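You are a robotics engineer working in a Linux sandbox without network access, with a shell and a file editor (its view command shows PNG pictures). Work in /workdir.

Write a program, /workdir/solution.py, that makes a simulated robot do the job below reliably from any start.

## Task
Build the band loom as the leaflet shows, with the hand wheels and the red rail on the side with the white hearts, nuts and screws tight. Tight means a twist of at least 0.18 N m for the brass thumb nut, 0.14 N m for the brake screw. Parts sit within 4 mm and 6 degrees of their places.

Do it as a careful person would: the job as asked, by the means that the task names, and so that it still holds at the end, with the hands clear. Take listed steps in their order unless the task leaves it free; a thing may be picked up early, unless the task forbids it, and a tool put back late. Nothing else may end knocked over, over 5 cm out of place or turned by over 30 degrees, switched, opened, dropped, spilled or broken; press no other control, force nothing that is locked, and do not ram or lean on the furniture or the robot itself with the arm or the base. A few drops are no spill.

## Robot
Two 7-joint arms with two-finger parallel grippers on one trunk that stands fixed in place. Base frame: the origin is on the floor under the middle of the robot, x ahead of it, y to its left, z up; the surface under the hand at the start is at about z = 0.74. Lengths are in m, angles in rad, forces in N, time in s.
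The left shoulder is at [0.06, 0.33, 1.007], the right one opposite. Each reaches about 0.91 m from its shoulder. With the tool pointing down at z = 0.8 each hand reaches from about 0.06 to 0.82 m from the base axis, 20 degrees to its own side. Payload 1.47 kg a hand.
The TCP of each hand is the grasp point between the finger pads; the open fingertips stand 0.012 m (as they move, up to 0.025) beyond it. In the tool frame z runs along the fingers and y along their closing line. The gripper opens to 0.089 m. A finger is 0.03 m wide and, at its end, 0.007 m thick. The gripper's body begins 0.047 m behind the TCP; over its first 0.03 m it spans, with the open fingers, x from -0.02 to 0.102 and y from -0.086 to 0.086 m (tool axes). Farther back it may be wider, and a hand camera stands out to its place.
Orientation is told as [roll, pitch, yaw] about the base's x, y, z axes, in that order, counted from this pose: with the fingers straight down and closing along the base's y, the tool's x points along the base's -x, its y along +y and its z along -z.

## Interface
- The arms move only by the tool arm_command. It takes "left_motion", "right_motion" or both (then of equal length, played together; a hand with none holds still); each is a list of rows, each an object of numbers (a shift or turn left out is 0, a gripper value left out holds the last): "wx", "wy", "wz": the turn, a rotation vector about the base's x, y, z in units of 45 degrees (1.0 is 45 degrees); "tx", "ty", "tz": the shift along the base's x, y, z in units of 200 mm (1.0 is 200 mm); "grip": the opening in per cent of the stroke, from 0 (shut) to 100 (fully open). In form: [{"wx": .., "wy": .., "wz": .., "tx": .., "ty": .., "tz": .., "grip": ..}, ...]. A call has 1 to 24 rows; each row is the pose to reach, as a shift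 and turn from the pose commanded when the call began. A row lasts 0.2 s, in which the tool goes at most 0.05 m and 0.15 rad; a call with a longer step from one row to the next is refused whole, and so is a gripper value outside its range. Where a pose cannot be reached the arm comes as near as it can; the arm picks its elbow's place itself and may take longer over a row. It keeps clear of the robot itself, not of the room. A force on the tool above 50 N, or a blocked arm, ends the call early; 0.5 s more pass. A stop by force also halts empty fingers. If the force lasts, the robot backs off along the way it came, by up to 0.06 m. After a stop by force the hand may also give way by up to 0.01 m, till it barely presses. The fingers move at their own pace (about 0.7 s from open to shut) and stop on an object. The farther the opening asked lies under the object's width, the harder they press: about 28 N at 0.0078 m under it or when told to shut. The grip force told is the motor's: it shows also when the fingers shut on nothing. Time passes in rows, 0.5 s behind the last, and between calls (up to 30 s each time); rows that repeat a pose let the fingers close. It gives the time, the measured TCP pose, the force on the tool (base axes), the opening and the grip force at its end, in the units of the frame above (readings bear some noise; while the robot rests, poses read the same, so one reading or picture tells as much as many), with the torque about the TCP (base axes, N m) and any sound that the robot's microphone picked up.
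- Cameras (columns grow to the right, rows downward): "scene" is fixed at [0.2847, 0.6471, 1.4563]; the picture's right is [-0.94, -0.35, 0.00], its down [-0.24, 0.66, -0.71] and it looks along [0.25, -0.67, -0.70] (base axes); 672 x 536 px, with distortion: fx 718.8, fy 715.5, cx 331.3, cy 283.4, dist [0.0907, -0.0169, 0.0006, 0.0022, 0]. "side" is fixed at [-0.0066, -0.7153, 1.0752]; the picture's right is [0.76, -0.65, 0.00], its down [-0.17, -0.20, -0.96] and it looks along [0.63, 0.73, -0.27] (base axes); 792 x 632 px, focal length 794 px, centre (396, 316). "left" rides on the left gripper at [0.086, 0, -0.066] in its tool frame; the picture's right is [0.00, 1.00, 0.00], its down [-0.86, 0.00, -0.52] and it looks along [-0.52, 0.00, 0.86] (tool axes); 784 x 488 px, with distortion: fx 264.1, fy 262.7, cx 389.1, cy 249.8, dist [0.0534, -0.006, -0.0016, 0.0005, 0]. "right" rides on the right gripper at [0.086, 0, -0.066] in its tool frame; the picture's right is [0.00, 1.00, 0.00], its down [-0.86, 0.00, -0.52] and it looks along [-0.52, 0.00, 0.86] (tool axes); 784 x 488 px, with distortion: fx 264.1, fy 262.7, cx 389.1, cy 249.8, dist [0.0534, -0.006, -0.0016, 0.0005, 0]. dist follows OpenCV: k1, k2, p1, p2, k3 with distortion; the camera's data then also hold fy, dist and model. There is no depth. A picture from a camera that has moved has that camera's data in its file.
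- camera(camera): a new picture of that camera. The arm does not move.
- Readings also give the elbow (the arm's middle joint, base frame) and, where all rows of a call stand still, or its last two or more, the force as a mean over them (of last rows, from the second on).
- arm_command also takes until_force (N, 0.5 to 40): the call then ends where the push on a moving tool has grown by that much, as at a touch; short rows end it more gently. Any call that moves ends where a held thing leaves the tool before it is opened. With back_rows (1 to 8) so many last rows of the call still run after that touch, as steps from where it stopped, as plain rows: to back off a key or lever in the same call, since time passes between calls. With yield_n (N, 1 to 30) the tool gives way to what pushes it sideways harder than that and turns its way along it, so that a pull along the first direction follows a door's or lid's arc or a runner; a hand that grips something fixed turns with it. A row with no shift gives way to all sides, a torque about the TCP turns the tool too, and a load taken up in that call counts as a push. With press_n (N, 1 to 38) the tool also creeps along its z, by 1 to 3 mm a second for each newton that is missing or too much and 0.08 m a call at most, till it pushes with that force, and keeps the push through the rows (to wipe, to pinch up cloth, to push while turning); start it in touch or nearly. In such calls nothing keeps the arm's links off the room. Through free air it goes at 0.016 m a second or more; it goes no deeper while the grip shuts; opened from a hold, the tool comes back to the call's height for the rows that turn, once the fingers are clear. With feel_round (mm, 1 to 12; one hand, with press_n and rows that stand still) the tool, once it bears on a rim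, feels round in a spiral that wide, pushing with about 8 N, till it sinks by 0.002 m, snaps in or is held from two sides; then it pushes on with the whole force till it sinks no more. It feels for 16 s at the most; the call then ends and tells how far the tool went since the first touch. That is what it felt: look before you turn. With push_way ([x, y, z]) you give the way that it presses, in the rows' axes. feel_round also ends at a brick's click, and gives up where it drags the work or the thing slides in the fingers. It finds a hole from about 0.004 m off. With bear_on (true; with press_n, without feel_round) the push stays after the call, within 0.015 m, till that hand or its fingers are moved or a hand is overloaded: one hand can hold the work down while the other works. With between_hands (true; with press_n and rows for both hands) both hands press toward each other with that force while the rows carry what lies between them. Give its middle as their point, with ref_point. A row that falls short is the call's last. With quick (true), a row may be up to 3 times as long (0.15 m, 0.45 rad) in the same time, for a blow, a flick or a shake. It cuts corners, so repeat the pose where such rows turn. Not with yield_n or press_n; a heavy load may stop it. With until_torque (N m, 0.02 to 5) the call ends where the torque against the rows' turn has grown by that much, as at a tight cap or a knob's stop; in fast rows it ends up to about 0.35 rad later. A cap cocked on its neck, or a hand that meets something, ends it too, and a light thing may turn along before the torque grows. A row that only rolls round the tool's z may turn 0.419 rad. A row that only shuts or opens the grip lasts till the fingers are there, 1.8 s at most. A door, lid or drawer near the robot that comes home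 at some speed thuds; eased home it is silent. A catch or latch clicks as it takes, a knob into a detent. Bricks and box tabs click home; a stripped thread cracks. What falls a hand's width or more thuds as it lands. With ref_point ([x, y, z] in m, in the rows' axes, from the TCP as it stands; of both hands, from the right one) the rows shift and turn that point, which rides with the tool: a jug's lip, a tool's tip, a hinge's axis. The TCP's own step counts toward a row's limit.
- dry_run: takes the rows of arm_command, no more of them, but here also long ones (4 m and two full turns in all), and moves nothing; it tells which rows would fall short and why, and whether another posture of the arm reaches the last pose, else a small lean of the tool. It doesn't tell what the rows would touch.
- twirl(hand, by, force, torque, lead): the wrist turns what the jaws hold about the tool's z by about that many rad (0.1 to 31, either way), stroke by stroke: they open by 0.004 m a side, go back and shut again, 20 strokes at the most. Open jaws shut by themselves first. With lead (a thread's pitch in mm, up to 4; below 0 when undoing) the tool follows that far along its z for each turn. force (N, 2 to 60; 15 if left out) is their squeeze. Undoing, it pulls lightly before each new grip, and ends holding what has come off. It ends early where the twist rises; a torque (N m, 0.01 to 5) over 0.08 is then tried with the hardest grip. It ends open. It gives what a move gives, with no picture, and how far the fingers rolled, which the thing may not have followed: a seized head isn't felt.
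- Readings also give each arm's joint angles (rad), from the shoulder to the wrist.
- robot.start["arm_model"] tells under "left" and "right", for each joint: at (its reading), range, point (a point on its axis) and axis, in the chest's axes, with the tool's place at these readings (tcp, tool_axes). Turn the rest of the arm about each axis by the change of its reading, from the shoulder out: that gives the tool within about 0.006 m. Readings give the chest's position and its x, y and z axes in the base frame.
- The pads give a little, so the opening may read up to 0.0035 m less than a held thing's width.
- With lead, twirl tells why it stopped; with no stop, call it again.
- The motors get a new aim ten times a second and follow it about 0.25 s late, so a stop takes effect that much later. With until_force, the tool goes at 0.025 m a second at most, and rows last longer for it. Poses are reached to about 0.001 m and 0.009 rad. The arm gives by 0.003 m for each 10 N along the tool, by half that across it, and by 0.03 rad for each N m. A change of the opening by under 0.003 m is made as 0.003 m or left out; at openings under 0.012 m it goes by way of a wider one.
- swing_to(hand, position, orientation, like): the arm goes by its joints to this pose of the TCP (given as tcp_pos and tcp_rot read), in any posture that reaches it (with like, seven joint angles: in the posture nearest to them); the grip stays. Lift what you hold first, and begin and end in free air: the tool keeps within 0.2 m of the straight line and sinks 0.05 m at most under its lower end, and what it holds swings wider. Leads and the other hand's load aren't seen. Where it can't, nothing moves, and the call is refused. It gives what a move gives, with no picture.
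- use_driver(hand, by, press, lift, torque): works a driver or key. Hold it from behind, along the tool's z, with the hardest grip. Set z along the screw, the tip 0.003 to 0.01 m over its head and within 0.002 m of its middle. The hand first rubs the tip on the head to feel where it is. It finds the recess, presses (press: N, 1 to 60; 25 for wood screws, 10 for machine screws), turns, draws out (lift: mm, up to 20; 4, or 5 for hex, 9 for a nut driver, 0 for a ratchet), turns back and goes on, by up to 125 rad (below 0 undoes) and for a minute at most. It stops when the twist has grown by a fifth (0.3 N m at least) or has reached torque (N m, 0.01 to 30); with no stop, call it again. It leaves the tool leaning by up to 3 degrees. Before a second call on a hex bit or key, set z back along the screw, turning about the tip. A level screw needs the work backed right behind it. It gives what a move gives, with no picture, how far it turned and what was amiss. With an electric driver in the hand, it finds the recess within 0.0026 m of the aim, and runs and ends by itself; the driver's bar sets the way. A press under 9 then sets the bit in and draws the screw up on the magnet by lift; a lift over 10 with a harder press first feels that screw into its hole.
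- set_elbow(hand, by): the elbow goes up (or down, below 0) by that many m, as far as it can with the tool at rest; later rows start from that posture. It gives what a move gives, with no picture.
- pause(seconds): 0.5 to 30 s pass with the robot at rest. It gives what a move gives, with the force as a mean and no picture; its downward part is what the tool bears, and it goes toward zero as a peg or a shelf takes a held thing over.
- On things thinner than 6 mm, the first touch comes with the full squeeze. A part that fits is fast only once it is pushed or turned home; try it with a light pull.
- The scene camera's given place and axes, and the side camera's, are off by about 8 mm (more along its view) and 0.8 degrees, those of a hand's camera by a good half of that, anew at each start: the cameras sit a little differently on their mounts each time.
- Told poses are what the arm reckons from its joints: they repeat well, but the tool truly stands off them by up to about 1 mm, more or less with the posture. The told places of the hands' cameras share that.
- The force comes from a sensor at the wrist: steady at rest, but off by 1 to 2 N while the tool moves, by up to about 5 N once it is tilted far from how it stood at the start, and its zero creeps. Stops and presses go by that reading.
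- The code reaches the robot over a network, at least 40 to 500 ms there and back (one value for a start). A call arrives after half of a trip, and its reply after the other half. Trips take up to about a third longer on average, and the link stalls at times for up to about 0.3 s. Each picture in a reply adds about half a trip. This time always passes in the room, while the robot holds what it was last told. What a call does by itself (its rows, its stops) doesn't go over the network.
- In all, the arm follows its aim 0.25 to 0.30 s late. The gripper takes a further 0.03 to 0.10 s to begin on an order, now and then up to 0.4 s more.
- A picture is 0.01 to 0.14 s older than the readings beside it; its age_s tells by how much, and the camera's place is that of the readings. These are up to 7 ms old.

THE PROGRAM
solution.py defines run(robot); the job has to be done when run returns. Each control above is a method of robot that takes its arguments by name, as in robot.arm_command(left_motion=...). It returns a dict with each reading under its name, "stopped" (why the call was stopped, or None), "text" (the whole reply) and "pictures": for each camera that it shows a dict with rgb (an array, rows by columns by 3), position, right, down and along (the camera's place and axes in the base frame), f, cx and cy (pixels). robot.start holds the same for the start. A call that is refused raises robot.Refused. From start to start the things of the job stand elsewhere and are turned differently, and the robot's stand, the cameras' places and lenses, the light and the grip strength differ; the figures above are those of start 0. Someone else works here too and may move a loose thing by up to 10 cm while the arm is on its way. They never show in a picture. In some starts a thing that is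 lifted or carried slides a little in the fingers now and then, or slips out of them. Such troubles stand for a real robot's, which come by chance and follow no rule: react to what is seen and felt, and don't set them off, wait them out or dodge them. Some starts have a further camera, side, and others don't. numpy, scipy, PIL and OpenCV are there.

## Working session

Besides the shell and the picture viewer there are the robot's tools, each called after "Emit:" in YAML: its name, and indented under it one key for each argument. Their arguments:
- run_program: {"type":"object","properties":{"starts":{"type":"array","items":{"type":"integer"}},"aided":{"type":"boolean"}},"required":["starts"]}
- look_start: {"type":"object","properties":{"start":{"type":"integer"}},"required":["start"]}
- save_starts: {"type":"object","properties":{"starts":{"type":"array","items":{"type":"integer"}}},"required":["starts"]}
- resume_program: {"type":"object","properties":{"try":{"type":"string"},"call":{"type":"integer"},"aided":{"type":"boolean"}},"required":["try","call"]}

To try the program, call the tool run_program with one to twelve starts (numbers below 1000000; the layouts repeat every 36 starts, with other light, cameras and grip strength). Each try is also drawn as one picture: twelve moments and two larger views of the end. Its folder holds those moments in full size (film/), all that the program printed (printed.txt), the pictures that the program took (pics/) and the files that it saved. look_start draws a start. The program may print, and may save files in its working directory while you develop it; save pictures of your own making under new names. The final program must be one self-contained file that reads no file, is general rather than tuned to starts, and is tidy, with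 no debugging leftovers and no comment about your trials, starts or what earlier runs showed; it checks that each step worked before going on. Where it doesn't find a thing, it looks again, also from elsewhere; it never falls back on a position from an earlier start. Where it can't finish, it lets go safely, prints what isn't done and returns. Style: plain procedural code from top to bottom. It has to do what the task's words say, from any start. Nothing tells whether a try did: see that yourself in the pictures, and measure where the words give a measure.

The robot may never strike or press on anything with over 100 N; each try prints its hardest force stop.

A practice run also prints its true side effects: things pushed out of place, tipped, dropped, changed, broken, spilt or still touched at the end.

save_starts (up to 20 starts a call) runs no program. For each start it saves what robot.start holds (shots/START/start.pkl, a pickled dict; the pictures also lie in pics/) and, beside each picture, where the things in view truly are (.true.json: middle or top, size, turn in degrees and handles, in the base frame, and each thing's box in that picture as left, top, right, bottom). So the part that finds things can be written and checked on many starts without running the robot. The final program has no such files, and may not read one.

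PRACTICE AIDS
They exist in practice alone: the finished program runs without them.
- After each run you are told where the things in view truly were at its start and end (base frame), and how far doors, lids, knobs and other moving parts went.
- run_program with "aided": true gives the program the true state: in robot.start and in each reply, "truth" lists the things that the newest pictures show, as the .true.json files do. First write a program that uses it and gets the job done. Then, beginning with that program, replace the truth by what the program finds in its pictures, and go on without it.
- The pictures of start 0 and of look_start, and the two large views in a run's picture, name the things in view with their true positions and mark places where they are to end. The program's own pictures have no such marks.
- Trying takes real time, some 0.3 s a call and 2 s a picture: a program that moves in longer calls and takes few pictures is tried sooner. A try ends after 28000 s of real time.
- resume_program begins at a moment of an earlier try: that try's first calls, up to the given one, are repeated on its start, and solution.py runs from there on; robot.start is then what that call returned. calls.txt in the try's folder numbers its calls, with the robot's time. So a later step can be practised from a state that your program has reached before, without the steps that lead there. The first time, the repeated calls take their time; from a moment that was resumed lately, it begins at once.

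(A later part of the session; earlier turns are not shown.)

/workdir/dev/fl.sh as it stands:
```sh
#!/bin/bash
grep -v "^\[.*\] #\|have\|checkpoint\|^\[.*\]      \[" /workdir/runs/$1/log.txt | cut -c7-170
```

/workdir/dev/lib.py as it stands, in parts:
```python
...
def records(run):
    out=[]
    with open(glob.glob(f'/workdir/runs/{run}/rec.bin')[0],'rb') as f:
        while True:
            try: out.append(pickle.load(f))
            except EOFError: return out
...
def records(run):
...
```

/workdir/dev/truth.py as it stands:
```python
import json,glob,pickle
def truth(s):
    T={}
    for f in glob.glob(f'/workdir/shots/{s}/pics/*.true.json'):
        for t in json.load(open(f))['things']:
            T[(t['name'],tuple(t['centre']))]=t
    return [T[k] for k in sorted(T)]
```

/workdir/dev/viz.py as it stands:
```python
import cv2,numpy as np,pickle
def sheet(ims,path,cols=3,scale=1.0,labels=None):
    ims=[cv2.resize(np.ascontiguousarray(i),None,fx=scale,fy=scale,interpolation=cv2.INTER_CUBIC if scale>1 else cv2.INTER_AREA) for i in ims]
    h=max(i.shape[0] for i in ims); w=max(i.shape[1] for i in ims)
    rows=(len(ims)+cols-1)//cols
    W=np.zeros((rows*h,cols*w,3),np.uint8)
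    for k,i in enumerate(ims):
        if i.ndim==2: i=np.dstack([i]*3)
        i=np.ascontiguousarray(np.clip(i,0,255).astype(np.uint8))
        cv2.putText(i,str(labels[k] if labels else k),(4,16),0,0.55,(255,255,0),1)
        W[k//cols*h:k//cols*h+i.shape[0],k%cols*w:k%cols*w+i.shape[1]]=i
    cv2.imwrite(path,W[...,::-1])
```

```bash
cd /workdir; bash dev/fl.sh 016_start72 | grep -v "loom \[" | cut -c1-130
```

```text
 144] PLAN notched post left 1.5 final
 153] pick notched post 0.79 [  0.3  -0.1  -0.    0.2   0.1 -15.2] [657.5, 194.3, 782.0] yaw 166.9 tilt 0.0
 163] in hand 0.70 [-0.1  0.5 -0.  -0.5] 0.57 [-1.3  0.5 -2.1 83.5] 
 170] left 14.5 aim, at [ 0.   0.  -0.1 -0. ] [-0.4, -0.2, 0.3]
 173] left 14.6 aim, at [ 0.6  0.   0.9 -0.2] [0.1, 0.0, 0.3]
 180] left -0.1 aim, at [-0.8  0.  -0.2  0.1] [0.3, -1.0, 0.1]
 183] placed 0.78 [ 0.3  0.   0.  -0.1 -0.1 -3.4]
 183] PLAN notched post left 1.5 final
 189] pick notched post 0.78 [ 0.  -0.3 -0.   0.4  0.1 -7.5] [654.4, 353.4, 781.9] yaw 150.2 tilt 0.0
 200] in hand 0.73 [ 0.2 -0.1  0.  -0.2] 0.61 [-0.7 -0.1 -2.8 91.8] 
 211] left -0.2 aim, at [ 0.   0.   0.1 -0.4] [0.2, -0.3, 0.3]
 213] placed 0.82 [ 0.1 -1.2  0.  -0.1  0.1  0.2]
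 213] PLAN notched post left 1.6 final
 218] pick notched post 0.82 [-0.3 -0.1  0.   0.2  0.3 -2.2] [540.0, 269.2, 782.0] yaw 82.9 tilt 0.0
 233] in hand 0.68 [ 1.4  0.1 -0.  -0.3] 0.57 [  0.3   0.1  -4.2 107.7] 
 243] left -0.1 aim, at [ 0.   0.  -0.2 -0.2] [0.3, 0.2, 0.6]
 246] placed 0.77 [-0.   0.1  0.  -0.1  0.  -9.9]
 246] PLAN notched post left 1.6 final
 251] pick notched post 0.73 [ 0.2  0.3 -0.   0.2  0.2 -1.7] [694.4, 21.7, 774.0] yaw 48.6 tilt 0.0
 261] in hand 0.55 [ 1.   1.2 -0.1 -0.2] 0.42 [ 1.   1.1 -2.1 14.5] 
 270] left 0.1 aim, at [0.  0.  0.2 0.1] [0.0, 0.0, 0.8]
 273] placed 0.82 [ 0.1 -0.1 -0.   0.1 -0.1  4.6]
 273] PLAN grooved post left 1.6 final
 277] pick grooved post 0.89 [-0.4 -0.1 -0.  -0.2  0.2 -7.4] [722.4, 252.8, 773.7] yaw -69.9 tilt 0.0
 287] in hand 0.78 [ 0.   0.6 -0.1 -0.1] 0.56 [ -0.3   0.8  -0.5 -10.1] 
 314] left -0.3 aim, at [0.  0.  0.1 0.6] [0.2, -0.3, 0.6]
 317] placed 0.9 [ 0.3 -0.1 -0.   0.   0.   0.2]
 317] PLAN grooved post left 1.7 final
 323] pick grooved post 0.9 [ 0.2  0.2 -0.  -0.5 -0.1  0.9] [524.1, 327.9, 781.8] yaw -135.4 tilt 0.0
 337] in hand 0.72 [-0.3  1.  -0.  -0.1] 0.51 [-0.4  1.1 -0.1  0.8] 
 364] left -0.2 aim, at [ 0.   0.  -0.3 -0. ] [0.1, -0.2, 0.6]
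 367] placed 0.81 [ 0.2  0.  -0.   0.   0.1  1.4]
 367] PLAN warp beam right 1.5 final
 375] pick warp beam 0.78 [-0.4 -0.4  0.   0.   0.4  1.6] [519.8, -245.7, 770.1] yaw 0.0 tilt 90.0
 386] in hand 0.74 [-0.1 -0.4 -0.1  1.1] 0.55 [-0.1 -0.5 -0.2  1.6] 
 397] left 0.2 aim, at [ 0.   0.  -0.  -0.1] [0.2, -0.4, 0.5]
 400] placed 0.79 [-0.2  0.2  0.  -0.   0.5  2.1]
 400] PLAN cloth beam right 1.7 final
 404] pick cloth beam 0.75 [-0.4 -0.4  0.   0.   0.4 -1. ] [519.8, -315.7, 770.5] yaw -0.0 tilt 90.0
 413] in hand 0.61 [-0.1  0.1  0.1 -0.7] 0.40 [-0.5 -0.1  0.8  3.8] 
 424] left 0.7 aim, at [ 0.   0.  -0.2 -0.1] [-0.1, -0.2, 0.3]
 426] placed 0.74 [-0.4  0.3  0.   0.   0.6 -7.1]
 426] PLAN red rail left 1.7 final
 437] pick red rail 0.84 [-0.  -0.6 -0.  -0.7  0.   0.5] [365.5, -21.0, 757.3] yaw 90.0 tilt 0.0
 446] in hand 0.59 [-0.8 -0.   0.   0.6] 0.41 [-0.  -0.  -0.6  0.7] 
 457] left 16.7 aim, at [ 0.   0.  -0.2 -0.7] [-0.1, -0.5, 0.6]
 460] left 16.0 aim, at [-0.   0.2  0.1  0.7] [0.2, -0.2, 0.8]
 463] left 16.3 aim, at [ 0.   0.   0.1 -0.3] [0.0, -0.5, 1.2]
 467] left 16.6 aim, at [-0.6  0.2 -0.3  0.1] [-0.4, -3.5, 0.1]
 472] left 16.2 aim, at [ 0.8  0.  -0.2 -0.5] [0.1, -0.7, 0.6]
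 479] left 0.4 aim, at [0.8 0.  0.2 0.5] [0.0, -0.4, 0.9]
 481] placed 0.85 [-0.2 -0.3 -0.  -0.2 -0.  -1.6]
 481] PLAN blue rail right 3.1 final
 493] pick blue rail 0.98 [ 0.1 -0.3  0.   0.  -0.  -0.2] [631.5, 25.2, 757.1] yaw 86.2 tilt 0.0
 502] in hand 0.79 [ 1.3  0.3  0.  -0.6] 0.63 [ 0.2  0.2  0.8 -2.7] 
 514] left 16.1 aim, at [ 0.   0.  -0.5  1.1] [0.5, -2.4, 0.2]
 517] left 16.4 aim, at [ 0.   0.  -0.3 -0.3] [0.1, -2.8, -0.8]
 520] left 17.0 aim, at [ 0.4  0.2 -0.3 -0.1] [0.3, -0.9, -0.5]
 523] left 15.9 aim, at [ 0.6 -0.  -0.1  0.2] [0.6, -2.4, 0.7]
 525] left 16.9 aim, at [ 0.8 -0.   0.  -0.1] [0.3, -1.2, -0.3]
 528] left 15.9 aim, at [ 0.8 -0.   0.1  0.1] [0.4, -2.6, 0.6]
 531] left 16.6 aim, at [ 1.  -0.   0.2 -0.3] [-0.2, -1.1, -0.2]
 534] left 15.9 aim, at [1.  0.2 0.2 0.5] [0.3, -2.9, 0.3]
 537] left 16.2 aim, at [ 1.2 -0.   0.4 -0.1] [0.5, -1.0, -0.7]
 544] left 0.2 aim, at [-1.2  0.  -1.3  0.6] [0.0, 0.0, 0.8]
 547] placed 0.86 [ 0.1 -0.6 -0.  -0.2  0.   5.2]
 547] PLAN washer left 1.6 final
 558] pick washer 0.88 [ 0.4  0.2 -0.   0.   0.  -0. ] [487.6, 273.5, 751.7] yaw 0.1 tilt 180.0
 569] in hand 0.66 [ 0.  -0.4  0.1 -0.1] 0.46 [  0.1  -0.5  -0.1 -16.8] 
 581] left -0.4 aim, at [ 0.   0.   0.1 -0.2] [0.1, 0.0, 1.0]
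 584] placed 0.76 [ 0.2 -0.3  0.   0.1  0.1 -0. ]
 584] PLAN washer right 1.6 final
 599] pick washer 0.86 [ 0.5 -0.1  0.  -0.1  0.  -0. ] [428.7, 186.3, 751.8] yaw -0.9 tilt 180.0
 609] in hand 0.69 [ 1.   0.5 -0.   0.2] 0.49 [ 0.2  0.5  0.9 32.2] 
 616] left 22.0 aim, at [ 0.   0.  -0.1  0.1] [-0.5, 0.1, 0.1]
 619] left 22.6 aim, at [ 0.6 -0.2  0.6 -0. ] [-0.2, -0.5, 0.4]
 628] left -0.3 aim, at [-0.6 -0.2 -0.7 -0. ] [-0.3, 0.1, 0.8]
 630] placed 0.73 [-0.3  0.2  0.  -0.1 -0.   0. ]
 630] PLAN nut right 1.5 final
 635] pick nut 0.76 [ 0.6  0.6  0.  -0.1  0.   0. ] [348.6, 254.7, 754.6] yaw -0.6 tilt 0.0
 643] TROUBLE the nut was not gripped as planned
 667] found again nut [386.4, 333.2, 754.6] yaw 1.0 tilt 0.0 0.67 False loose
 667] PLAN nut left 1.5 final
 674] pick nut 0.71 [ 0.2 -0.1  0.   0.1 -0.  -0. ] [386.5, 333.1, 754.6] yaw 1.0 tilt 0.0
 685] in hand 0.68 [ 0.3  1.1  0.  -0.1] 0.49 [ -0.    1.1   0.1 -50.6] 
 693] left -0.7 aim, at [ 0.   0.  -0.6  0.3] [0.0, -0.3, 0.2]
 696] placed 0.62 [ 0.4 -0.3 -0.  -0.1 -0.  -0. ]
 706] on thread 0.6 [-0.1 -0.   0.7  0.7 -1.9  0. ] [578.2, -19.7, 857.7] yaw 90.1 tilt 0.1
 870] turned 37.576
 870] on thread 0.76 [ 0.1  0.1 -6.1 -2.2  2.7  0. ] [578.9, -19.5, 850.9] yaw 90.1 tilt 0.2
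 870] PLAN nut left 1.5 final
 880] pick nut 0.79 [-0.5 -0.6 -0.   0.   0.  -0. ] [317.1, -6.2, 754.7] yaw 1.0 tilt 0.0
 889] in hand 0.58 [ 0.7  1.3  0.  -0.2] 0.40 [  0.3   1.4   0.6 -25.8] 
 899] left -1.2 aim, at [ 0.   0.  -0.4 -0.2] [-0.1, 0.3, 0.2]
 901] placed 0.71 [ 0.7 -0.4 -0.  -0.1  0.   0.1]
 910] on thread 0.62 [ 0.1  0.   0.5 -0.9  2.7 -0. ] [442.7, -18.4, 857.5] yaw 89.8 tilt 0.2
1074] turned 37.943
1074] on thread 0.71 [-0.   0.1 -5.9 -1.7  2.  -0. ] [442.6, -18.0, 851.1] yaw 89.8 tilt 0.1
1074] PLAN screw right 4.3 stop
1091] pick screw 0.82 [  1.4  -0.7   0.    0.1  -0.  -13.8] [391.1, -331.1, 761.1] yaw -106.5 tilt 90.0
1102] in hand 0.76 [-0.  -0.4 -0.   0. ] 0.60 [ 0.2 -0.4 -0.7 15.2] 
1110] placed 0.61 [ -0.8  -0.5   0.    0.1  -0.1 -31.7]
1110] PLAN screw left 2.6 final
1123] pick screw 0.92 [-0.8 -0.4  0.   0.1 -0.1  0.2] [458.9, 203.4, 757.4] yaw -136.6 tilt 66.0
1136] in hand 0.68 [-0.2 -0.   0.   0. ] 0.56 [  0.2   0.1   0.4 214.5] 
1136] ref 0.96 [ 0.1 -0.   0.   0.   0.   2. ]
1143] left 12.3 aim, at [0.  0.  0.1 0.3] [0.6, 0.9, -0.5]
1146] left 12.0 aim, at [-0.2 -0.2 -0.   0.4] [0.6, 0.9, -0.5]
1149] left 12.1 aim, at [-0.2 -0.4 -0.3  0.1] [0.5, 0.9, -0.7]
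1152] left 12.3 aim, at [ 0.4 -0.4  0.8 -0.1] [0.3, 1.2, -0.6]
1155] left 12.2 aim, at [-0.2 -0.6 -0.1 -0.7] [0.6, 0.7, -0.8]
1158] left 12.0 aim, at [-1.   0.  -1.1 -0.4] [0.7, 0.9, -0.7]
1164] left -0.8 aim, at [-1.   0.6 -1.4  1. ] [0.8, 0.9, -0.6]
1166] ref 0.93 [-0.   0.9  0.  -0.  -0.  -0.8]
1166] placed 0.92 [ 0.1 -0.2  0.2  0.3  0.1 -0. ]
1178] ref 0.8 [-0.1 -0.8 -0.   1.1 -0.   1.7]
1178] on thread 0.89 [ 0.1  0.   0.1 -0.8  0.6 -0. ] [442.0, 91.7, 838.2] yaw 179.8 tilt 0.0
1338] turned 37.384
1338] ref 0.9 [-0.2  0.4  0.   0.   0.1  0. ]
1338] on thread 0.88 [ 0.2  0.1 -6.   0.8  3.3 -0. ] [441.7, 92.3, 832.1] yaw 179.8 tilt 0.2
1338] PLAN screw left 5.3 stop
1356] pick screw 0.57 [ 0.9 -0.3 -0.   0.1  0.   1.6] [336.7, -367.3, 761.1] yaw -88.0 tilt 90.0
1365] in hand 0.66 [-0.3  0.2  0.   0.4] 0.59 [-0.1  0.2 -2.  30.8] 
1373] placed 0.72 [-0.3 -0.4 -0.   0.2 -0.  -0.4]
1373] PLAN screw right 3.5 final
1393] pick screw 0.71 [-0.5  0.5 -0.   0.1 -0.  -4. ] [339.6, -170.5, 761.0] yaw -3.9 tilt 90.0
1409] in hand 0.38 [ 1.8 -0.1  0.1  0.1] 0.36 [  -0.7   -0.6   -0.1 -144.6] 
1409] ref 0.74 [-0.   1.   0.  -0.6  0.  -4.6]
1417] left 0.4 aim, at [ 0.   0.   0.  -0.1] [-1.4, 0.2, 0.6]
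1420] ref 0.7 [-0.1 -0.2 -0.   0.   0.   0.5]
1420] placed 0.81 [ 0.2  0.1  0.  14.   0.9  0. ]
1432] ref 0.91 [ 0.6 -1.   0.   0.  -0.   4.1]
1432] on thread 0.91 [ 0.1 -0.1 -0.3  1.7  0.4  0. ] [441.4, -127.6, 837.6] yaw 179.9 tilt 0.1
1596] turned 37.402
1596] ref 0.85 [ 0.1  0.1  0.  -0.  -0.  -0.7]
1596] on thread 0.88 [ 0.  -0.2 -6.4  2.3  0.3  0. ] [441.0, -127.7, 831.6] yaw 179.8 tilt 0.2
1596] PLAN heddle right 1.6 final
1606] pick heddle 0.73 [-0.6  0.2  0.  -0.1  0.   7. ] [559.3, -405.2, 795.7] yaw 90.1 tilt 0.0
1617] in hand 0.77 [-0.1 -0.3  0.  -0.1] 0.56 [-0.5 -0.2  0.7 -5.1] 
1636] left -0.1 aim, at [0.  0.  0.8 0.2] [-0.8, 0.1, 0.4]
1638] placed 0.75 [ 0.3 -0.4  0.   0.3  0.1  0.1]
1652]    round nut 0.65 2.91 [ 0.5 -0.3  0.   0.1  0.  -0. ]
1652]    round nut 0.67 2.92 [-0.2 -0.1  0.   0.1 -0.   0. ]
1652]    round screw 0.89 1.61 [ 0.5 -0.1 -0.1  2.9 -0.2  0. ]
1652]    round screw 0.82 2.22 [-0.2 -0.2  0.2  3.9  1.2 -0.1]
1652]    round heddle 0.65 2.41 [ 1.1 -0.2  0.1  0.4 -0.   6.4]
1656] END
```

```bash
cd /workdir; bash dev/fl.sh 016_start75 | grep -v "loom \[" | cut -c1-130 | grep -v "placed 0.[6-9]"
```

```text
 144] PLAN notched post left 1.6 final
 155] pick notched post 0.82 [-0.5 -0.2  0.   0.3 -0.1  0.5] [740.3, 233.7, 773.8] yaw 89.3 tilt 0.0
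 166] in hand 0.49 [1.  0.7 0.  0.6] 0.33 [ 0.4  0.8  1.1 17.7] 
 177] left -0.3 aim, at [ 0.   0.  -0.5  0.4] [-1.8, 0.2, 1.0]
 179] PLAN notched post left 1.5 final
 184] pick notched post 0.82 [ 0.2  0.1  0.  -0.1  0.  -6.9] [640.2, 341.6, 782.3] yaw 46.4 tilt 0.0
 197] in hand 0.52 [-0.9  0.8  0.   0.4] 0.49 [ 0.7  0.7 -2.9 12.2] 
 207] left 0.4 aim, at [ 0.   0.  -0.3  0.3] [0.3, 0.1, 0.5]
 210] PLAN notched post left 3.6 stop
 220] pick notched post 0.82 [-0.6 -0.3 -0.  -0.2 -0.   7.7] [866.7, 288.6, 774.0] yaw 96.6 tilt 0.0
 235] in hand 0.73 [-0.4  0.9  0.   1. ] 0.54 [-0.5  0.9  0.7  3.2] 
 243] PLAN notched post left 1.5 final
 246] pick notched post 0.76 [-0.1  0.3  0.   0.3 -0.3 -9.2] [390.7, -285.4, 782.0] yaw -135.4 tilt 0.0
 258] in hand 0.65 [1.  0.6 0.  0.9] 0.37 [  0.3   0.6 -10.9  76.9] 
 265] left 14.6 aim, at [ 0.   0.  -0.1  0. ] [0.2, 0.0, 0.4]
 268] left 14.9 aim, at [ 0.6 -0.   0.1  0.1] [-0.2, 0.2, -0.2]
 271] left 14.0 aim, at [-0.8  0.  -0.2  0.2] [-0.1, 0.0, -0.1]
 274] left 14.8 aim, at [ 0.8 -0.2  0.1 -0.7] [0.0, 0.0, 0.1]
 276] left 15.4 aim, at [1.  0.  0.6 0. ] [0.0, -0.1, 0.0]
 285] left -0.1 aim, at [-1.  -0.2 -0.7 -0.2] [0.9, 0.3, 0.5]
 288] PLAN notched post left 4.8 stop
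 293] pick notched post 0.79 [-0.4 -0.1 -0.  -0.  -0.2  2.7] [763.1, 324.1, 755.8] yaw 178.0 tilt 90.0
 304] in hand 0.47 [ 1.8 -0.5  0.1  0.4] 0.42 [-0.7 -0.6  0.9 85.3] 
 312] PLAN notched post left 3.3 final
 320] pick notched post 0.81 [-0.5  2.   0.   0.1  0.   2.9] [389.7, 361.3, 764.0] yaw -77.3 tilt 90.0
 334] in hand 0.68 [ 0.1 -0.2  0.1  0.2] 0.52 [ 0.2 -0.1  0.4 10.1] 
 341] left 16.8 aim, at [0.  0.  0.6 0.1] [0.6, 4.4, 0.2]
 344] left 16.8 aim, at [-0.2  0.   0.7 -0.1] [1.0, 2.7, -0.8]
 347] left 17.6 aim, at [-0.4 -0.  -0.3  0.3] [0.9, 2.8, -0.7]
 350] left 16.4 aim, at [-0.4 -0.4  0.8 -0. ] [0.8, 3.9, -0.2]
 353] left 17.6 aim, at [-0.4 -0.4 -0.2 -0.1] [0.8, 2.6, -0.6]
 356] left 18.1 aim, at [-1.  -0.2 -1.5 -0. ] [1.2, 2.7, -0.1]
 359] left 16.8 aim, at [-0.2 -0.8  0.6 -0. ] [1.0, 3.2, -0.7]
 362] left 17.5 aim, at [-0.4 -0.8 -0.  -0.8] [1.2, 2.7, -0.6]
 365] left 17.5 aim, at [ 0.2  1.  -0.6  1.1] [1.1, 2.8, 0.0]
 368] left 17.1 aim, at [-0.8 -0.6 -0.  -0. ] [0.9, 2.7, -0.6]
 372] left 17.8 aim, at [-0.8 -0.6 -1.  -0. ] [1.0, 2.4, -0.8]
 375] left 17.8 aim, at [ 0.4  1.  -0.2  1.5] [0.8, 2.1, -0.6]
 378] left 16.7 aim, at [0.6 0.8 0.8 0.7] [0.8, 2.6, -0.7]
 381] left 16.4 aim, at [-0.8 -0.8  0.7  0.1] [0.4, 3.9, -0.1]
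 384] left 17.7 aim, at [-0.8 -0.8 -0.2 -1.2] [1.0, 2.6, -0.5]
 391] left 2.0 aim, at [ 1.2 -0.8  1.4 -0.3] [2.2, 1.9, -0.4]
 394] left 1.7 aim, at [ 1.  -1.   1.4 -0.4] [3.4, 2.5, -0.7]
 396] PLAN grooved post left 1.6 final
 400] pick grooved post 0.92 [-0.  -0.4  0.  -0.   0.2  1. ] [580.8, 307.1, 782.3] yaw 5.9 tilt 0.0
 413] in hand 0.69 [ 0.   1.  -0.  -0.1] 0.48 [ 0.1  1.  -0.3 -0.3] 
 438] left 14.8 aim, at [ 0.   0.  -0.1 -0.2] [-0.3, 0.8, -0.2]
 441] left 15.4 aim, at [0.4 0.2 0.5 0.1] [-0.4, 0.5, -0.3]
 444] left 14.3 aim, at [-0.6  0.2 -0.   0.2] [0.0, 0.4, -0.8]
 452] left 0.1 aim, at [-0.8 -0.  -0.5 -0.1] [0.9, 0.0, 0.2]
 454] PLAN grooved post left 6.4 stop
 463] pick grooved post 0.88 [-0.4 -0.3  0.  -0.   0.1  2.2] [760.0, 167.7, 756.3] yaw 15.0 tilt 90.0
 473] in hand 0.76 [0.1 0.3 0.1 0.3] 0.58 [-0.1  0.3  0.6  2.5] 
 480] PLAN grooved post left 4.8 stop
 491] pick grooved post 0.83 [-0.4  0.6  0.   0.  -0.1  1.8] [525.0, 255.8, 764.0] yaw 40.7 tilt 90.0
 504] in hand 0.55 [-0.8  1.4  0.2  0.4] 0.58 [ 0.1  1.3  1.  -7.9] SLID
 512] PLAN grooved post left 1.6 final
 517] pick grooved post 0.87 [  0.4  -0.3   0.   -0.2  -0.2 -11.9] [390.8, 358.9, 782.0] yaw -45.5 tilt 180.0
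 527] in hand 0.71 [0.1 0.5 0.  0.3] 0.49 [ -0.2   0.5   0.  -18.2] 
 555] left 0.2 aim, at [ 0.   0.  -1.  -0.1] [0.2, 0.4, 0.2]
 557] PLAN warp beam right 1.5 final
 566] pick warp beam 0.81 [ 0.5  0.4 -0.  -0.   0.8  2.1] [570.5, -195.2, 770.1] yaw 0.1 tilt 90.0
 577] in hand 0.78 [ 0.2 -0.   0.  -1.7] 0.58 [ 0.3 -0.   0.  -7. ] 
 588] left -0.2 aim, at [ 0.   0.  -0.2 -0.1] [-0.7, -0.1, 1.0]
 591] PLAN cloth beam right 1.7 final
 595] pick cloth beam 0.76 [-0.   0.1  0.   0.   0.3 -0.7] [570.0, -265.4, 770.5] yaw -0.1 tilt 90.0
 604] TROUBLE the cloth beam slipped out of the fingers
 614] found again cloth beam [568.0, -224.4, 765.3] yaw -82.3 tilt 92.4 0.62 False loose
 614] PLAN cloth beam right 1.5 final
 623] pick cloth beam 0.75 [0.3 0.4 0.3 0.  0.4 1.3] [568.3, -224.0, 765.6] yaw -82.2 tilt 92.4
 633] in hand 0.53 [-0.2 -0.2  0.3 -2.3] 0.43 [-0.7 -0.3  1.2 -0.7] 
 644] left 0.6 aim, at [ 0.   0.  -0.5 -0. ] [-0.7, 0.3, 0.8]
 646] PLAN red rail right 1.7 final
 651] pick red rail 0.87 [ 0.2  0.2 -0.   0.1  0.  -0.4] [415.0, 29.3, 757.1] yaw 90.0 tilt 0.0
 660] in hand 0.71 [ 0.6 -0.   0.1 -0.4] 0.48 [ 0.5  0.   0.5 -7.7] 
 674] left 1.0 aim, at [ 0.   0.  -0.3  0. ] [-0.6, 0.4, 0.6]
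 676] PLAN blue rail right 2.1 final
 680] pick blue rail 0.95 [-0.2 -0.1 -0.  -0.1  0.  -0.8] [701.8, -62.9, 757.4] yaw 87.7 tilt 0.0
 689] in hand 0.79 [ 0.6  0.3 -0.1 -0.4] 0.66 [  0.1   0.3  -0.9 -26.4] 
 703] left 1.9 aim, at [ 0.   0.  -0.1  0.2] [-0.4, 0.3, 0.6]
 706] PLAN washer left 1.6 final
 717] pick washer 0.81 [-0.2 -0.6  0.  -0.   0.  -0. ] [470.6, 446.1, 751.6] yaw 2.2 tilt 180.0
 729] in hand 0.59 [ 0.2  0.9 -0.1  0.2] 0.42 [-0.2  1.   0.4 35.5] 
 736] left 22.0 aim, at [ 0.   0.  -0.2 -0.3] [-0.3, 1.0, 0.9]
 739] left 21.8 aim, at [ 0.4  0.2 -0.6  0.6] [0.1, 0.6, 0.0]
 742] left 23.3 aim, at [0.4 0.2 1.3 0. ] [0.0, 0.5, 0.3]
 745] left 22.1 aim, at [ 0.4  0.2  0.1 -0.1] [0.1, 0.9, 0.2]
 749] left 22.5 aim, at [0.4 0.6 0.3 0.5] [-0.1, 0.6, 0.2]
 757] left -1.0 aim, at [-1.  -0.2 -1.1 -0.2] [0.3, 0.2, -0.1]
 760] PLAN washer left 1.6 final
 765] pick washer 0.8 [ 0.  -0.1 -0.  -0.   0.   0. ] [517.9, 353.3, 752.0] yaw -9.9 tilt 0.0
 776] in hand 0.57 [-0.1  0.7 -0.   0.1] 0.39 [-0.5  1.   0.6 64.8] 
 790] left 7.4 aim, at [ 0.   0.  -0.3  0.1] [-1.0, 3.1, 0.8]
 792] left 8.2 aim, at [ 0.4  0.  -0.2 -0.1] [0.3, 1.5, 0.2]
 795] left 10.0 aim, at [ 0.6 -0.  -0.1 -0.1] [0.0, 2.9, -0.3]
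 797] left 11.6 aim, at [ 0.8 -0.  -0.1  0.3] [0.2, 1.3, 0.0]
 800] left 13.1 aim, at [ 0.8 -0.   0.  -0.1] [-0.8, 3.2, -0.2]
 803] left 14.3 aim, at [ 1.  -0.   0.4 -0. ] [-0.1, 1.3, 0.2]
 810] left 0.2 aim, at [-1.2 -0.  -1.3  0.1] [0.0, -0.3, 0.6]
 812] PLAN nut left 1.5 final
 819] pick nut 0.66 [-0.4 -0.3 -0.  -0.  -0.1  0. ] [420.3, 215.0, 754.7] yaw -2.8 tilt 0.0
 829] in hand 0.56 [0.3 0.9 0.  0. ] 0.30 [-0.2  1.1  0.5 11.2] 
 837] left 7.9 aim, at [ 0.   0.  -0.4 -0. ] [-0.4, 0.4, -0.1]
 840] left 8.5 aim, at [0.4 0.  0.5 0.4] [-0.3, 0.6, 0.1]
 843] left 7.5 aim, at [ 0.2 -0.4 -0.1 -0.1] [-0.1, 0.5, -0.6]
 846] left 8.0 aim, at [ 0.6 -0.4 -0.1  0.2] [-0.2, 0.6, -0.2]
 849] left 8.5 aim, at [ 0.8 -0.4  0.7 -0.3] [-0.3, 0.7, 0.2]
 855] left -1.1 aim, at [-1.2 -0.  -1.3 -0.2] [0.7, 0.3, 0.7]
 860] on thread 0.6 [-0.  -0.2  0.5  0.8 -1.8 -0. ] [627.8, 28.4, 857.5] yaw 90.1 tilt 0.1
1016] turned 37.471000000000004
1016] on thread 0.59 [-0.1  0.1 -5.9 -2.  -0.7 -0. ] [628.0, 30.1, 851.1] yaw 90.3 tilt 0.1
1016] PLAN nut left 1.5 final
1025] pick nut 0.66 [-0.5 -0.2 -0.  -0.  -0.1 -0. ] [440.3, 275.8, 754.5] yaw 0.1 tilt 0.0
1035] in hand 0.60 [ 0.3  0.9  0.  -0.1] 0.43 [  0.2   0.8  -0.  -30.5] 
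1044] left -0.9 aim, at [ 0.   0.  -0.8  0.3] [-2.4, 1.4, 0.6]
1050] on thread 0.59 [-0.1  0.1  0.8 -0.5 -2.4  0. ] [492.3, 28.6, 857.8] yaw 90.3 tilt 0.1
1216] turned 38.117000000000004
1216] on thread 0.66 [ 0.1 -0.1 -6.3  0.1  0.3  0. ] [491.0, 28.5, 850.7] yaw 90.4 tilt 0.0
1216] PLAN screw right 5.0 stop
1235] pick screw 0.81 [  0.3   0.1   0.   -0.1  -0.  -10.9] [541.1, -318.3, 761.1] yaw 98.8 tilt 90.0
1249] TROUBLE the right hand was stopped on its way: stopped in row 9 (right hand): the held thing left the tool; the commanded po
1260]    round nut 0.68 2.91 [-0.2  0.4  0.  -0.2 -0.2  0. ]
1260]    round nut 0.66 2.74 [-0.2 -0.6  0.   0.2 -0.  -0. ]
1260] in hand 0.06 [-1.4  0.2  0.   0. ] -0.03 [ -0.2   0.7  -3.5 -16.7] 
1271] in hand 0.01 [-0.1 -0.3 -0.   0. ] -0.11 [  0.   -0.5  -2.8 -25.4] 
1279] placed 0.0 [-1.   0.8 -0.  -0.  -0.  -5.4]
1279] TROUBLE the screw needs a second look
1290] found again screw [412.2, -15.1, 761.0] yaw -76.4 tilt 90.0 0.64 False loose
1290] PLAN screw right 4.1 final
1304] pick screw 0.71 [ 0.2  0.6 -0.  -0.1 -0.   7. ] [412.5, -14.5, 761.0] yaw 102.9 tilt 90.0
1317] in hand 0.53 [-0.1 -0.1 -0.  -0. ] 0.43 [   1.    -0.5   -1.  -171.7] 
1317] ref 0.75 [-0.1  0.1  0.  -0.2 -0.1  2.4]
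1327] left 0.4 aim, at [0.  0.  0.3 0.3] [-0.7, 0.2, 0.6]
1329] ref 0.67 [ 0.5 -0.9 -0.   0.4  0.  -0.7]
1340] ref 0.8 [-0.3  0.6 -0.  -0.3 -0.   0.8]
1340] on thread 0.87 [-0.1  0.  -0.2 -1.1 -0.2 -0. ] [492.7, -81.6, 837.8] yaw 0.8 tilt 0.1
1502] turned 37.419000000000004
1502] ref 0.84 [-0.1 -0.3 -0.  -0.5  0.1 -1.5]
1502] on thread 0.74 [ 0.1 -0.1 -6.4  1.3  2.7  0. ] [492.2, -81.9, 831.7] yaw 0.6 tilt 0.2
1502] PLAN screw right 5.3 stop
1521] pick screw 0.5 [  0.3   0.5  -0.   -0.   -0.  -25.4] [472.3, -313.9, 761.1] yaw 165.4 tilt 90.0
1529] TROUBLE the screw was not gripped as planned
1542] found again screw [472.6, -313.4, 760.9] yaw -10.3 tilt 90.0 0.49 True loose
1542] PLAN screw right 5.2 stop
1558] pick screw 0.4 [-0.3  0.6 -0.  -0.  -0.  -3.7] [472.2, -312.9, 760.9] yaw 169.5 tilt 90.0
1567] TROUBLE the screw was not gripped as planned
1576] found again screw [471.0, -323.9, 761.0] yaw 168.1 tilt 90.0 0.48 False loose
1576] PLAN screw left 6.1 stop
1594] pick screw 0.49 [ -0.7  -0.3  -0.   -0.   -0.  -22.4] [470.2, -324.3, 761.0] yaw 167.4 tilt 90.0
1603] TROUBLE the screw was not gripped as planned
1626] found again screw [470.4, -323.8, 760.9] yaw -11.6 tilt 90.0 0.52 True loose
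1626] PLAN screw right 6.8 stop
1637] pick screw 0.6 [ 0.5  0.6 -0.   0.   0.1 -5.9] [470.9, -323.2, 760.9] yaw -14.0 tilt 90.0
1645] TROUBLE the screw was not gripped as planned
1656] found again screw [470.4, -324.1, 760.9] yaw -14.2 tilt 90.0 0.46 True loose
1656] PLAN screw left 7.7 stop
1676] pick screw 0.39 [-0.7 -0.4  0.  -0.  -0.  -5.5] [469.7, -324.5, 760.9] yaw 166.9 tilt 90.0
1684] TROUBLE the screw was not gripped as planned
1706] found again screw [469.8, -324.1, 760.9] yaw -10.4 tilt 90.0 0.5 True loose
1706] PLAN screw right 6.4 stop
1737] pick screw 0.55 [  0.1   0.2  -0.   -0.   -0.  -23.7] [470.0, -323.9, 760.9] yaw 168.0 tilt 90.0
1745] TROUBLE the screw was not gripped as planned
1756] found again screw [469.7, -323.9, 761.0] yaw 168.1 tilt 90.0 0.47 True loose
1756] PLAN screw right 6.5 stop
1782] pick screw 0.48 [-0.2  1.   0.   0.   0.1 -6. ] [469.5, -323.0, 761.0] yaw -11.3 tilt 90.0
1790] TROUBLE the screw was not gripped as planned
1800] found again screw [470.1, -323.7, 760.2] yaw -11.8 tilt 90.0 0.54 True loose
1800] PLAN screw left 7.0 stop
1819] pick screw 0.75 [-0.9 -1.1  0.  -0.  -0.1  9.3] [469.2, -324.8, 760.2] yaw 169.2 tilt 90.0
1833] in hand 0.41 [-1.2  0.1  0.   0.4] 0.31 [-1.   0.2 -0.4 42.6] 
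1841] PLAN screw left 3.4 final
1857] pick screw 0.68 [-0.  -0.6 -0.   0.  -0.   4.4] [389.8, -32.3, 761.0] yaw -43.7 tilt 90.0
1872] in hand 0.57 [-0.  -0.7  0.   0.1] 0.36 [-0.  -0.8  0.   1.6] 
1872] ref 0.76 [-0.2 -0.  -0.  -0.1 -0.   0.8]
1880] left 1.1 aim, at [0.  0.  0.2 0.1] [-0.1, 3.5, 0.1]
1883] ref 0.69 [-0.2 -0.2 -0.  -0.1 -0.  -1.8]
1894] ref 0.87 [ 0.6  0.4  0.   0.  -0.   1.3]
1894] on thread 0.93 [ 0.1  0.1 -0.1 -1.6  0.8 -0. ] [491.1, 138.0, 837.8] yaw 0.6 tilt 0.1
2051] turned 37.297000000000004
2051] ref 0.93 [-0.1  0.2 -0.  -0.   0.1  4.4]
2051] on thread 0.84 [ 0.2 -0.  -6.   1.5  3.5  0. ] [491.2, 138.3, 831.9] yaw 0.6 tilt 0.2
2051] PLAN heddle right 1.6 final
2055] pick heddle 0.78 [-0.1 -0.2  0.  -0.1  0.1 -2.8] [609.9, -355.5, 795.8] yaw 89.9 tilt 0.0
2066] in hand 0.79 [ 0.1 -0.3 -0.  -0. ] 0.57 [ 0.5 -0.3 -1.6 22.1] 
2084] left -0.3 aim, at [ 0.   0.  -0.  -0.2] [-0.4, 1.6, 0.4]
2108]    round nut 0.67 2.91 [ 0.4  0.5  0.  -0.2  0.1 -0.1]
2108]    round nut 0.65 2.91 [-0.5  0.3 -0.  -0.  -0.1  0. ]
2108]    round screw 0.85 1.73 [-0.   0.4 -0.3 -3.8  2.8 -0. ]
2108]    round screw 0.83 2.6 [ 0.5  0.5 -0.2 -2.2  7.2 -0.1]
2108]    round heddle 0.68 2.35 [-0.2 -0.3 -0.  -0.4  0.  -5.6]
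2113] END
```

```bash
cd /workdir; grep -n "1521\]" runs/016_start75/log.txt | head -3; awk '/ 1502\] PLAN/,/ 1580\]/' runs/016_start75/log.txt | cut -c7-170 | head -60; awk '/ 1235\] pick/,/ 1280\]/' runs/016_start75/log.txt | cut -c7-220 | head -30; cat dev/w4.py dev/w7.py
```

```text
776:[2611 1521] #520 arm_c r n=3  p=[487.4, -296.2, 843.9] r=[0, -15, -103] F=[-0.6, 0.6, 0.3] gap=24.0 q357=[-0.1, -0.3, -1.0] 
777:[2612 1521] #521 picture 101 right
778:[2612 1521] pick screw 0.5 [  0.3   0.5  -0.   -0.   -0.  -25.4] [472.3, -313.9, 761.1] yaw 165.4 tilt 90.0
1502] PLAN screw right 5.3 stop
1514] #517 arm_c l n=20  p=[329.5, 519.7, 1058.9] r=[0, 0, -145] F=[0.0, 0.4, 0.9] gap=41.1 q357=[-0.3, -0.2, 0.2] 
1515] #518 arm_c l n=2  p=[330.0, 519.5, 1059.7] r=[0, 0, -145] F=[-0.1, 0.6, 0.7] gap=41.1 q357=[-0.3, -0.2, 0.2] 
1520] #519 arm_c r n=20  p=[488.0, -294.4, 852.2] r=[0, -15, -103] F=[-0.8, 0.4, 0.3] gap=24.0 q357=[-0.0, -0.3, -1.0] 
1521] #520 arm_c r n=3  p=[487.4, -296.2, 843.9] r=[0, -15, -103] F=[-0.6, 0.6, 0.3] gap=24.0 q357=[-0.1, -0.3, -1.0] 
1521] #521 picture 101 right
1521] pick screw 0.5 [  0.3   0.5  -0.   -0.   -0.  -25.4] [472.3, -313.9, 761.1] yaw 165.4 tilt 90.0
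1522] #522 arm_c r n=2  p=[488.0, -299.2, 828.9] r=[1, -15, -104] F=[-0.5, 0.7, 0.5] gap=24.0 q357=[-0.1, -0.3, -0.9] 
1525] #523 arm_c r n=5 {'until_force': 4} p=[485.1, -309.2, 789.9] r=[0, -15, -104] F=[-1.0, 0.4, 0.3] gap=24.0 q357=[-0.1, -0.3, -0.9] 
1526] #524 arm_c r n=1  p=[485.4, -309.0, 790.2] r=[0, -15, -104] F=[-0.5, 0.5, 0.9] gap=12.1 q357=[-0.1, -0.3, -0.9] 
1527] #525 arm_c r n=1  p=[485.3, -309.0, 790.1] r=[0, -15, -104] F=[-0.9, 0.7, 0.1] gap=24.0 q357=[-0.1, -0.3, -0.9] 
1529] #526 arm_c r n=4  p=[488.9, -294.6, 843.8] r=[0, -15, -104] F=[-0.7, 0.6, 0.1] gap=24.0 q357=[-0.0, -0.3, -0.9] 
1529] TROUBLE the screw was not gripped as planned
1531] #527 arm_c r n=6  p=[460.3, -334.7, 906.1] r=[0, -4, -120] F=[-0.6, 0.7, 0.0] gap=88.7 q357=[-0.1, -0.1, -1.0] 
1531] #528 picture 102 right
1535] #529 arm_c r n=14  p=[413.4, -322.4, 896.0] r=[-16, 5, 147] F=[-0.1, 0.6, 0.0] gap=88.7 q357=[-0.0, 0.3, 0.3] 
1535] #530 picture 103 right
1540] #531 arm_c r n=20  p=[449.3, -312.7, 904.8] r=[11, -11, -67] F=[-0.7, 0.8, -0.2] gap=88.7 q357=[-0.2, -0.3, -1.7] 
1542] #532 arm_c r n=7  p=[459.5, -307.1, 907.3] r=[0, -19, -30] F=[-0.7, 0.6, 0.2] gap=88.7 q357=[-0.3, -0.5, -2.1] 
1542] #533 picture 104 right
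1542] found again screw [472.6, -313.4, 760.9] yaw -10.3 tilt 90.0 0.49 True loose
1542] === checkpoint 533 screw 273MB cpu 166
1542] PLAN screw right 5.2 stop
1554] #534 arm_c r n=20  p=[478.2, -300.6, 874.5] r=[13, 4, -172] F=[-0.5, 0.7, 0.3] gap=24.0 q357=[0.0, -0.3, 0.3] 
1558] #535 arm_c r n=18  p=[486.3, -293.1, 843.2] r=[0, 15, 80] F=[-0.4, 0.8, 0.4] gap=24.0 q357=[0.0, -0.3, 2.2] 
1558] #536 picture 105 right
1558] pick screw 0.4 [-0.3  0.6 -0.  -0.  -0.  -3.7] [472.2, -312.9, 760.9] yaw 169.5 tilt 90.0
1560] #537 arm_c r n=2  p=[487.0, -297.8, 828.4] r=[0, 15, 79] F=[-0.4, 0.7, 0.3] gap=24.0 q357=[-0.0, -0.3, 2.2] 
1563] #538 arm_c r n=5 {'until_force': 4} p=[485.0, -307.7, 790.6] r=[0, 15, 79] F=[-0.5, 0.6, 0.3] gap=24.0 q357=[-0.0, -0.4, 2.2] 
1564] #539 arm_c r n=1  p=[485.1, -306.6, 790.7] r=[0, 15, 79] F=[-0.7, 0.5, 0.4] gap=12.1 q357=[-0.0, -0.4, 2.2] 
1565] #540 arm_c r n=1  p=[485.1, -306.6, 790.7] r=[0, 15, 79] F=[-0.7, 0.8, 0.4] gap=24.0 q357=[-0.0, -0.4, 2.2] 
1567] #541 arm_c r n=4  p=[486.9, -292.6, 843.5] r=[0, 15, 79] F=[-0.5, 0.7, 0.0] gap=24.0 q357=[-0.0, -0.3, 2.2] 
1567] TROUBLE the screw was not gripped as planned
1569] #542 arm_c r n=6  p=[469.1, -277.3, 904.2] r=[-9, -1, 59] F=[-0.6, 0.7, 0.0] gap=88.7 q357=[-0.0, -0.1, 2.4] 
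1569] #543 picture 106 right
1573] #544 arm_c r n=17  p=[434.1, -243.8, 885.6] r=[19, 14, 154] F=[-0.6, 0.6, 0.1] gap=88.7 q357=[0.1, -0.5, 1.2] 
1573] #545 picture 107 right
1576] #546 arm_c r n=9  p=[480.5, -325.3, 907.6] r=[0, -18, 120] F=[-0.3, 0.5, 0.0] gap=88.7 q357=[-0.2, 0.3, 0.8] 
1576] #547 picture 108 right
1576] found again screw [471.0, -323.9, 761.0] yaw 168.1 tilt 90.0 0.48 False loose
1576] === checkpoint 547 screw 273MB cpu 174
1576] PLAN screw left 6.1 stop
1586] #548 arm_c r n=9  p=[329.4, -520.7, 1059.9] r=[0, 0, 145] F=[-0.1, 0.3, -0.1] gap=88.7 q357=[-0.4, -0.2, 0.2] 
1592] #549 arm_c l n=20  p=[617.1, -46.9, 948.4] r=[7, 23, 112] F=[0.4, 1.4, 0.4] gap=24.0 q357=[0.1, 0.4, -0.9] 
1594] #550 arm_c l n=11  p=[489.8, -282.9, 837.0] r=[0, 30, 79] F=[0.2, 2.0, 0.2] gap=24.0 q357=[0.3, 0.3, -1.1] 
1594] #551 picture 109 left
1594] pick screw 0.49 [ -0.7  -0.3  -0.   -0.   -0.  -22.4] [470.2, -324.3, 761.0] yaw 167.4 tilt 90.0
1597] #552 arm_c l n=2  p=[487.7, -292.2, 823.5] r=[0, 30, 78] F=[0.0, 2.1, 0.3] gap=24.0 q357=[0.3, 0.3, -1.1] 
1599] #553 arm_c l n=5 {'until_force': 4} p=[484.1, -311.0, 789.3] r=[0, 30, 77] F=[0.2, 1.9, 0.3] gap=24.0 q357=[0.3, 0.3, -1.1] 
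1601] #554 arm_c l n=1  p=[484.3, -310.8, 788.9] r=[0, 30, 77] F=[0.3, 2.1, 0.1] gap=12.1 q357=[0.3, 0.3, -1.1] 
1602] #555 arm_c l n=1  p=[484.3, -310.8, 788.9] r=[0, 30, 77] F=[0.1, 2.2, 0.0] gap=24.0 q357=[0.3, 0.3, -1.1] 
1603] #556 arm_c l n=4  p=[489.8, -284.0, 836.7] r=[0, 30, 77] F=[0.3, 2.1, 0.1] gap=24.0 q357=[0.3, 0.3, -1.2] 
1603] TROUBLE the screw was not gripped as planned
1608] #557 arm_c l n=20  p=[566.9, 324.5, 1040.5] r=[8, 10, 162] F=[0.5, 0.7, 0.2] gap=24.0 q357=[-0.2, 0.2, -0.5] 
1611] #558 arm_c l n=10  p=[329.9, 519.4, 1060.6] r=[0, 0, -145] F=[0.1, 0.4, 0.7] gap=24.0 q357=[-0.3, -0.2, 0.2] 
1613] #559 arm_c r n=9  p=[440.4, -346.1, 903.9] r=[-9, -1, 179] F=[-0.7, 0.7, 0.0] gap=88.7 q357=[-0.4, 0.1, -0.2] 
1613] #560 picture 110 right
1618] #561 arm_c r n=16  p=[448.6, -354.4, 904.3] r=[9, -1, -89] F=[-0.5, 0.6, -0.1] gap=88.7 q357=[-0.5, -0.2, -1.5] 
1618] #562 picture 111 right
1623] #563 arm_c r n=20  p=[434.8, -332.6, 902.0] r=[-17, 4, 140] F=[-0.4, 0.5, 0.1] gap=88.7 q357=[-0.2, 0.2, 0.4] 
1235] pick screw 0.81 [  0.3   0.1   0.   -0.1  -0.  -10.9] [541.1, -318.3, 761.1] yaw 98.8 tilt 90.0
1236] #462 arm_c r n=2  p=[538.4, -305.7, 823.8] r=[0, 0, 99] F=[-1.0, 0.0, 0.5] gap=20.1 q357=[0.3, -0.1, 1.5] 
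1239] #463 arm_c r n=5 {'until_force': 4} p=[539.6, -306.2, 784.0] r=[0, 0, 99] F=[-0.7, 0.2, 0.4] gap=20.1 q357=[0.3, -0.1, 1.6] 
1240] #464 arm_c r n=1  p=[539.8, -305.8, 784.5] r=[0, 0, 99] F=[-0.5, -0.3, 1.8] gap=4.8 q357=[0.3, -0.2, 1.6] 
1242] #465 arm_c r n=3  p=[539.3, -305.8, 813.6] r=[0, 0, 99] F=[-1.0, 0.2, 0.2] gap=4.1 q357=[0.3, -0.1, 1.5] 
1246] #466 arm_c r n=20  p=[446.7, -100.8, 919.2] r=[0, 0, -136] F=[-0.5, 0.3, 0.3] gap=4.1 q357=[0.5, 0.0, -0.2] 
1249] #467 arm_c r n=11  p=[392.6, -41.0, 854.6] r=[0, 0, -90] F=[-0.9, 0.3, 0.4] gap=0.0 q357=[0.6, -0.1, -0.8] stopped in row 9 (right hand): the held thing left the tool; the commanded pose is now the measured o
1249]      ['heard: thud']
1249] TROUBLE the right hand was stopped on its way: stopped in row 9 (right hand): the held thing left the tool; the commanded pose is now the measured one
1251] #468 arm_c r n=6  p=[516.6, -13.0, 949.7] r=[16, 5, -87] F=[-1.3, 0.3, 0.1] gap=0.0 q357=[0.5, -0.2, -0.8] 
1251] #469 picture 87 right
1255] #470 arm_c r n=16  p=[535.7, 3.3, 957.6] r=[-9, -1, 179] F=[-0.9, 0.2, 0.3] gap=0.0 q357=[0.4, 0.0, 0.6] 
1255] #471 picture 88 right
1260] #472 arm_c r n=15  p=[512.3, 14.9, 954.0] r=[-16, -14, 90] F=[-0.9, 0.3, 0.0] gap=0.0 q357=[0.2, -0.0, 2.3] 
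1260] #473 picture 89 right
1260] loom [0.81 0.78] [-0.1 -0.4 -0.2]
1260]    round nut 0.68 2.91 [-0.2  0.4  0.  -0.2 -0.2  0. ]
1260]    round nut 0.66 2.74 [-0.2 -0.6  0.   0.2 -0.  -0. ]
1260] #474 picture 90 right
1260] in hand 0.06 [-1.4  0.2  0.   0. ] -0.03 [ -0.2   0.7  -3.5 -16.7] 
1267] #475 arm_c r n=20  p=[439.8, -16.7, 911.4] r=[1, 8, -127] F=[-1.3, 0.5, 0.5] gap=0.0 q357=[0.3, -0.0, -0.2] 
1271] #476 arm_c r n=16  p=[399.6, -39.6, 796.3] r=[0, 0, -45] F=[-1.2, 0.4, 0.1] gap=0.0 q357=[0.4, -0.1, -1.5] 
1271] #477 picture 91 right
1271] in hand 0.01 [-0.1 -0.3 -0.   0. ] -0.11 [  0.   -0.5  -2.8 -25.4] 
1275] #478 arm_c r n=20 {'until_force': 4} p=[399.7, -39.5, 782.5] r=[0, 0, -45] F=[-0.9, 0.6, 0.6] gap=0.0 q357=[0.3, -0.2, -1.5] stopped in row 13 (right hand): touch
1277] #479 arm_c r n=11 {'until_force': 4} p=[399.3, -40.0, 781.8] r=[0, 0, -45] F=[-1.1, 0.2, 0.4] gap=0.0 q357=[0.3, -0.2, -1.5] stopped in row 4 (right hand): touch
1278] #480 arm_c r n=1  p=[400.2, -40.3, 783.1] r=[0, 0, -45] F=[-1.2, -1.6, 3.6] gap=12.1 q357=[0.3, -0.2, -1.5] 
1279] #481 arm_c r n=4  p=[398.7, -40.0, 836.7] r=[0, 0, -45] F=[-1.0, 0.1, 0.1] gap=12.1 q357=[0.4, -0.1, -1.6] 
1279] #482 picture 92 right
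1279] placed 0.0 [-1.   0.8 -0.  -0.  -0.  -5.4]
"""crops round a point: w4.py run x y z half pics..."""
import sys; sys.path.insert(0,'/workdir/dev')
from lib import *
offline()
R=records(sys.argv[1]); c=np.array(list(map(float,sys.argv[2:5])))/1000; h=int(sys.argv[5]); ims=[]
for i in map(int,sys.argv[6:]):
    v=at(R[i]); uv=np.clip(project(v,c)[0].astype(int),0,[783,487])
    ims.append(cv2.copyMakeBorder(v['rgb'],h,h,h,h,0)[uv[1]:uv[1]+2*h,uv[0]:uv[0]+2*h])
sheet(ims,'pics/a.png',cols=4,scale=150/h,labels=sys.argv[6:])
import sys; sys.path.insert(0,'/workdir/dev')
from lib import *
offline()
run=sys.argv[1]; R=records(run); ims=[]
for i in map(int,sys.argv[2:]):
    r=R[i]; v=at(r)
    th=[dict(kind=r['held']['kind'],pose=v['tool']@r['held']['in_hand'])] if r['held'] else []
    im=overlay(v,th,sc=3); g=r['gap']/2; e=tip_reach(r['gap'])
    for s in(-1,1):
        P=[[0.015,s*g,e-0.02],[0.015,s*g,e],[0.015,s*(g+.007),e]]
        uv=((project(v,apply(v['tool'],P))[0]+0.5)*3).astype(np.int32); cv2.polylines(im,[uv],False,(0,255,255),1)
    ims.append(im[3*200:3*420,3*310:3*470])
cv2.imwrite('pics/a.png',np.hstack(ims)[...,::-1])
```

```bash
cd /workdir; python3 dev/w4.py 016_start75 472 -314 761 50 101 102 103 104 105 106 107 108; python3 - <<'E'
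import sys; sys.path.insert(0,'/workdir/dev')
from lib import *
R=records('016_start75')
for i in (101,102,106,110): print([ (t['name'],t['centre'],t.get('yaw'),t.get('tilt'),t.get('size')) for t in R[i]['truth'] or [] if 'screw' in t['name']])
E
```

```text
[('brake screw', [0.473, -0.313, 0.761], -108.0, 90, [0.026, 0.026, 0.032])]
[('brake screw', [0.473, -0.312, 0.761], -104.0, 90, [0.026, 0.026, 0.032])]
[('brake screw', [0.471, -0.324, 0.761], -101.0, 90, [0.026, 0.026, 0.032])]
[('brake screw', [0.471, -0.324, 0.761], -104.0, 90, [0.026, 0.026, 0.032])]
```

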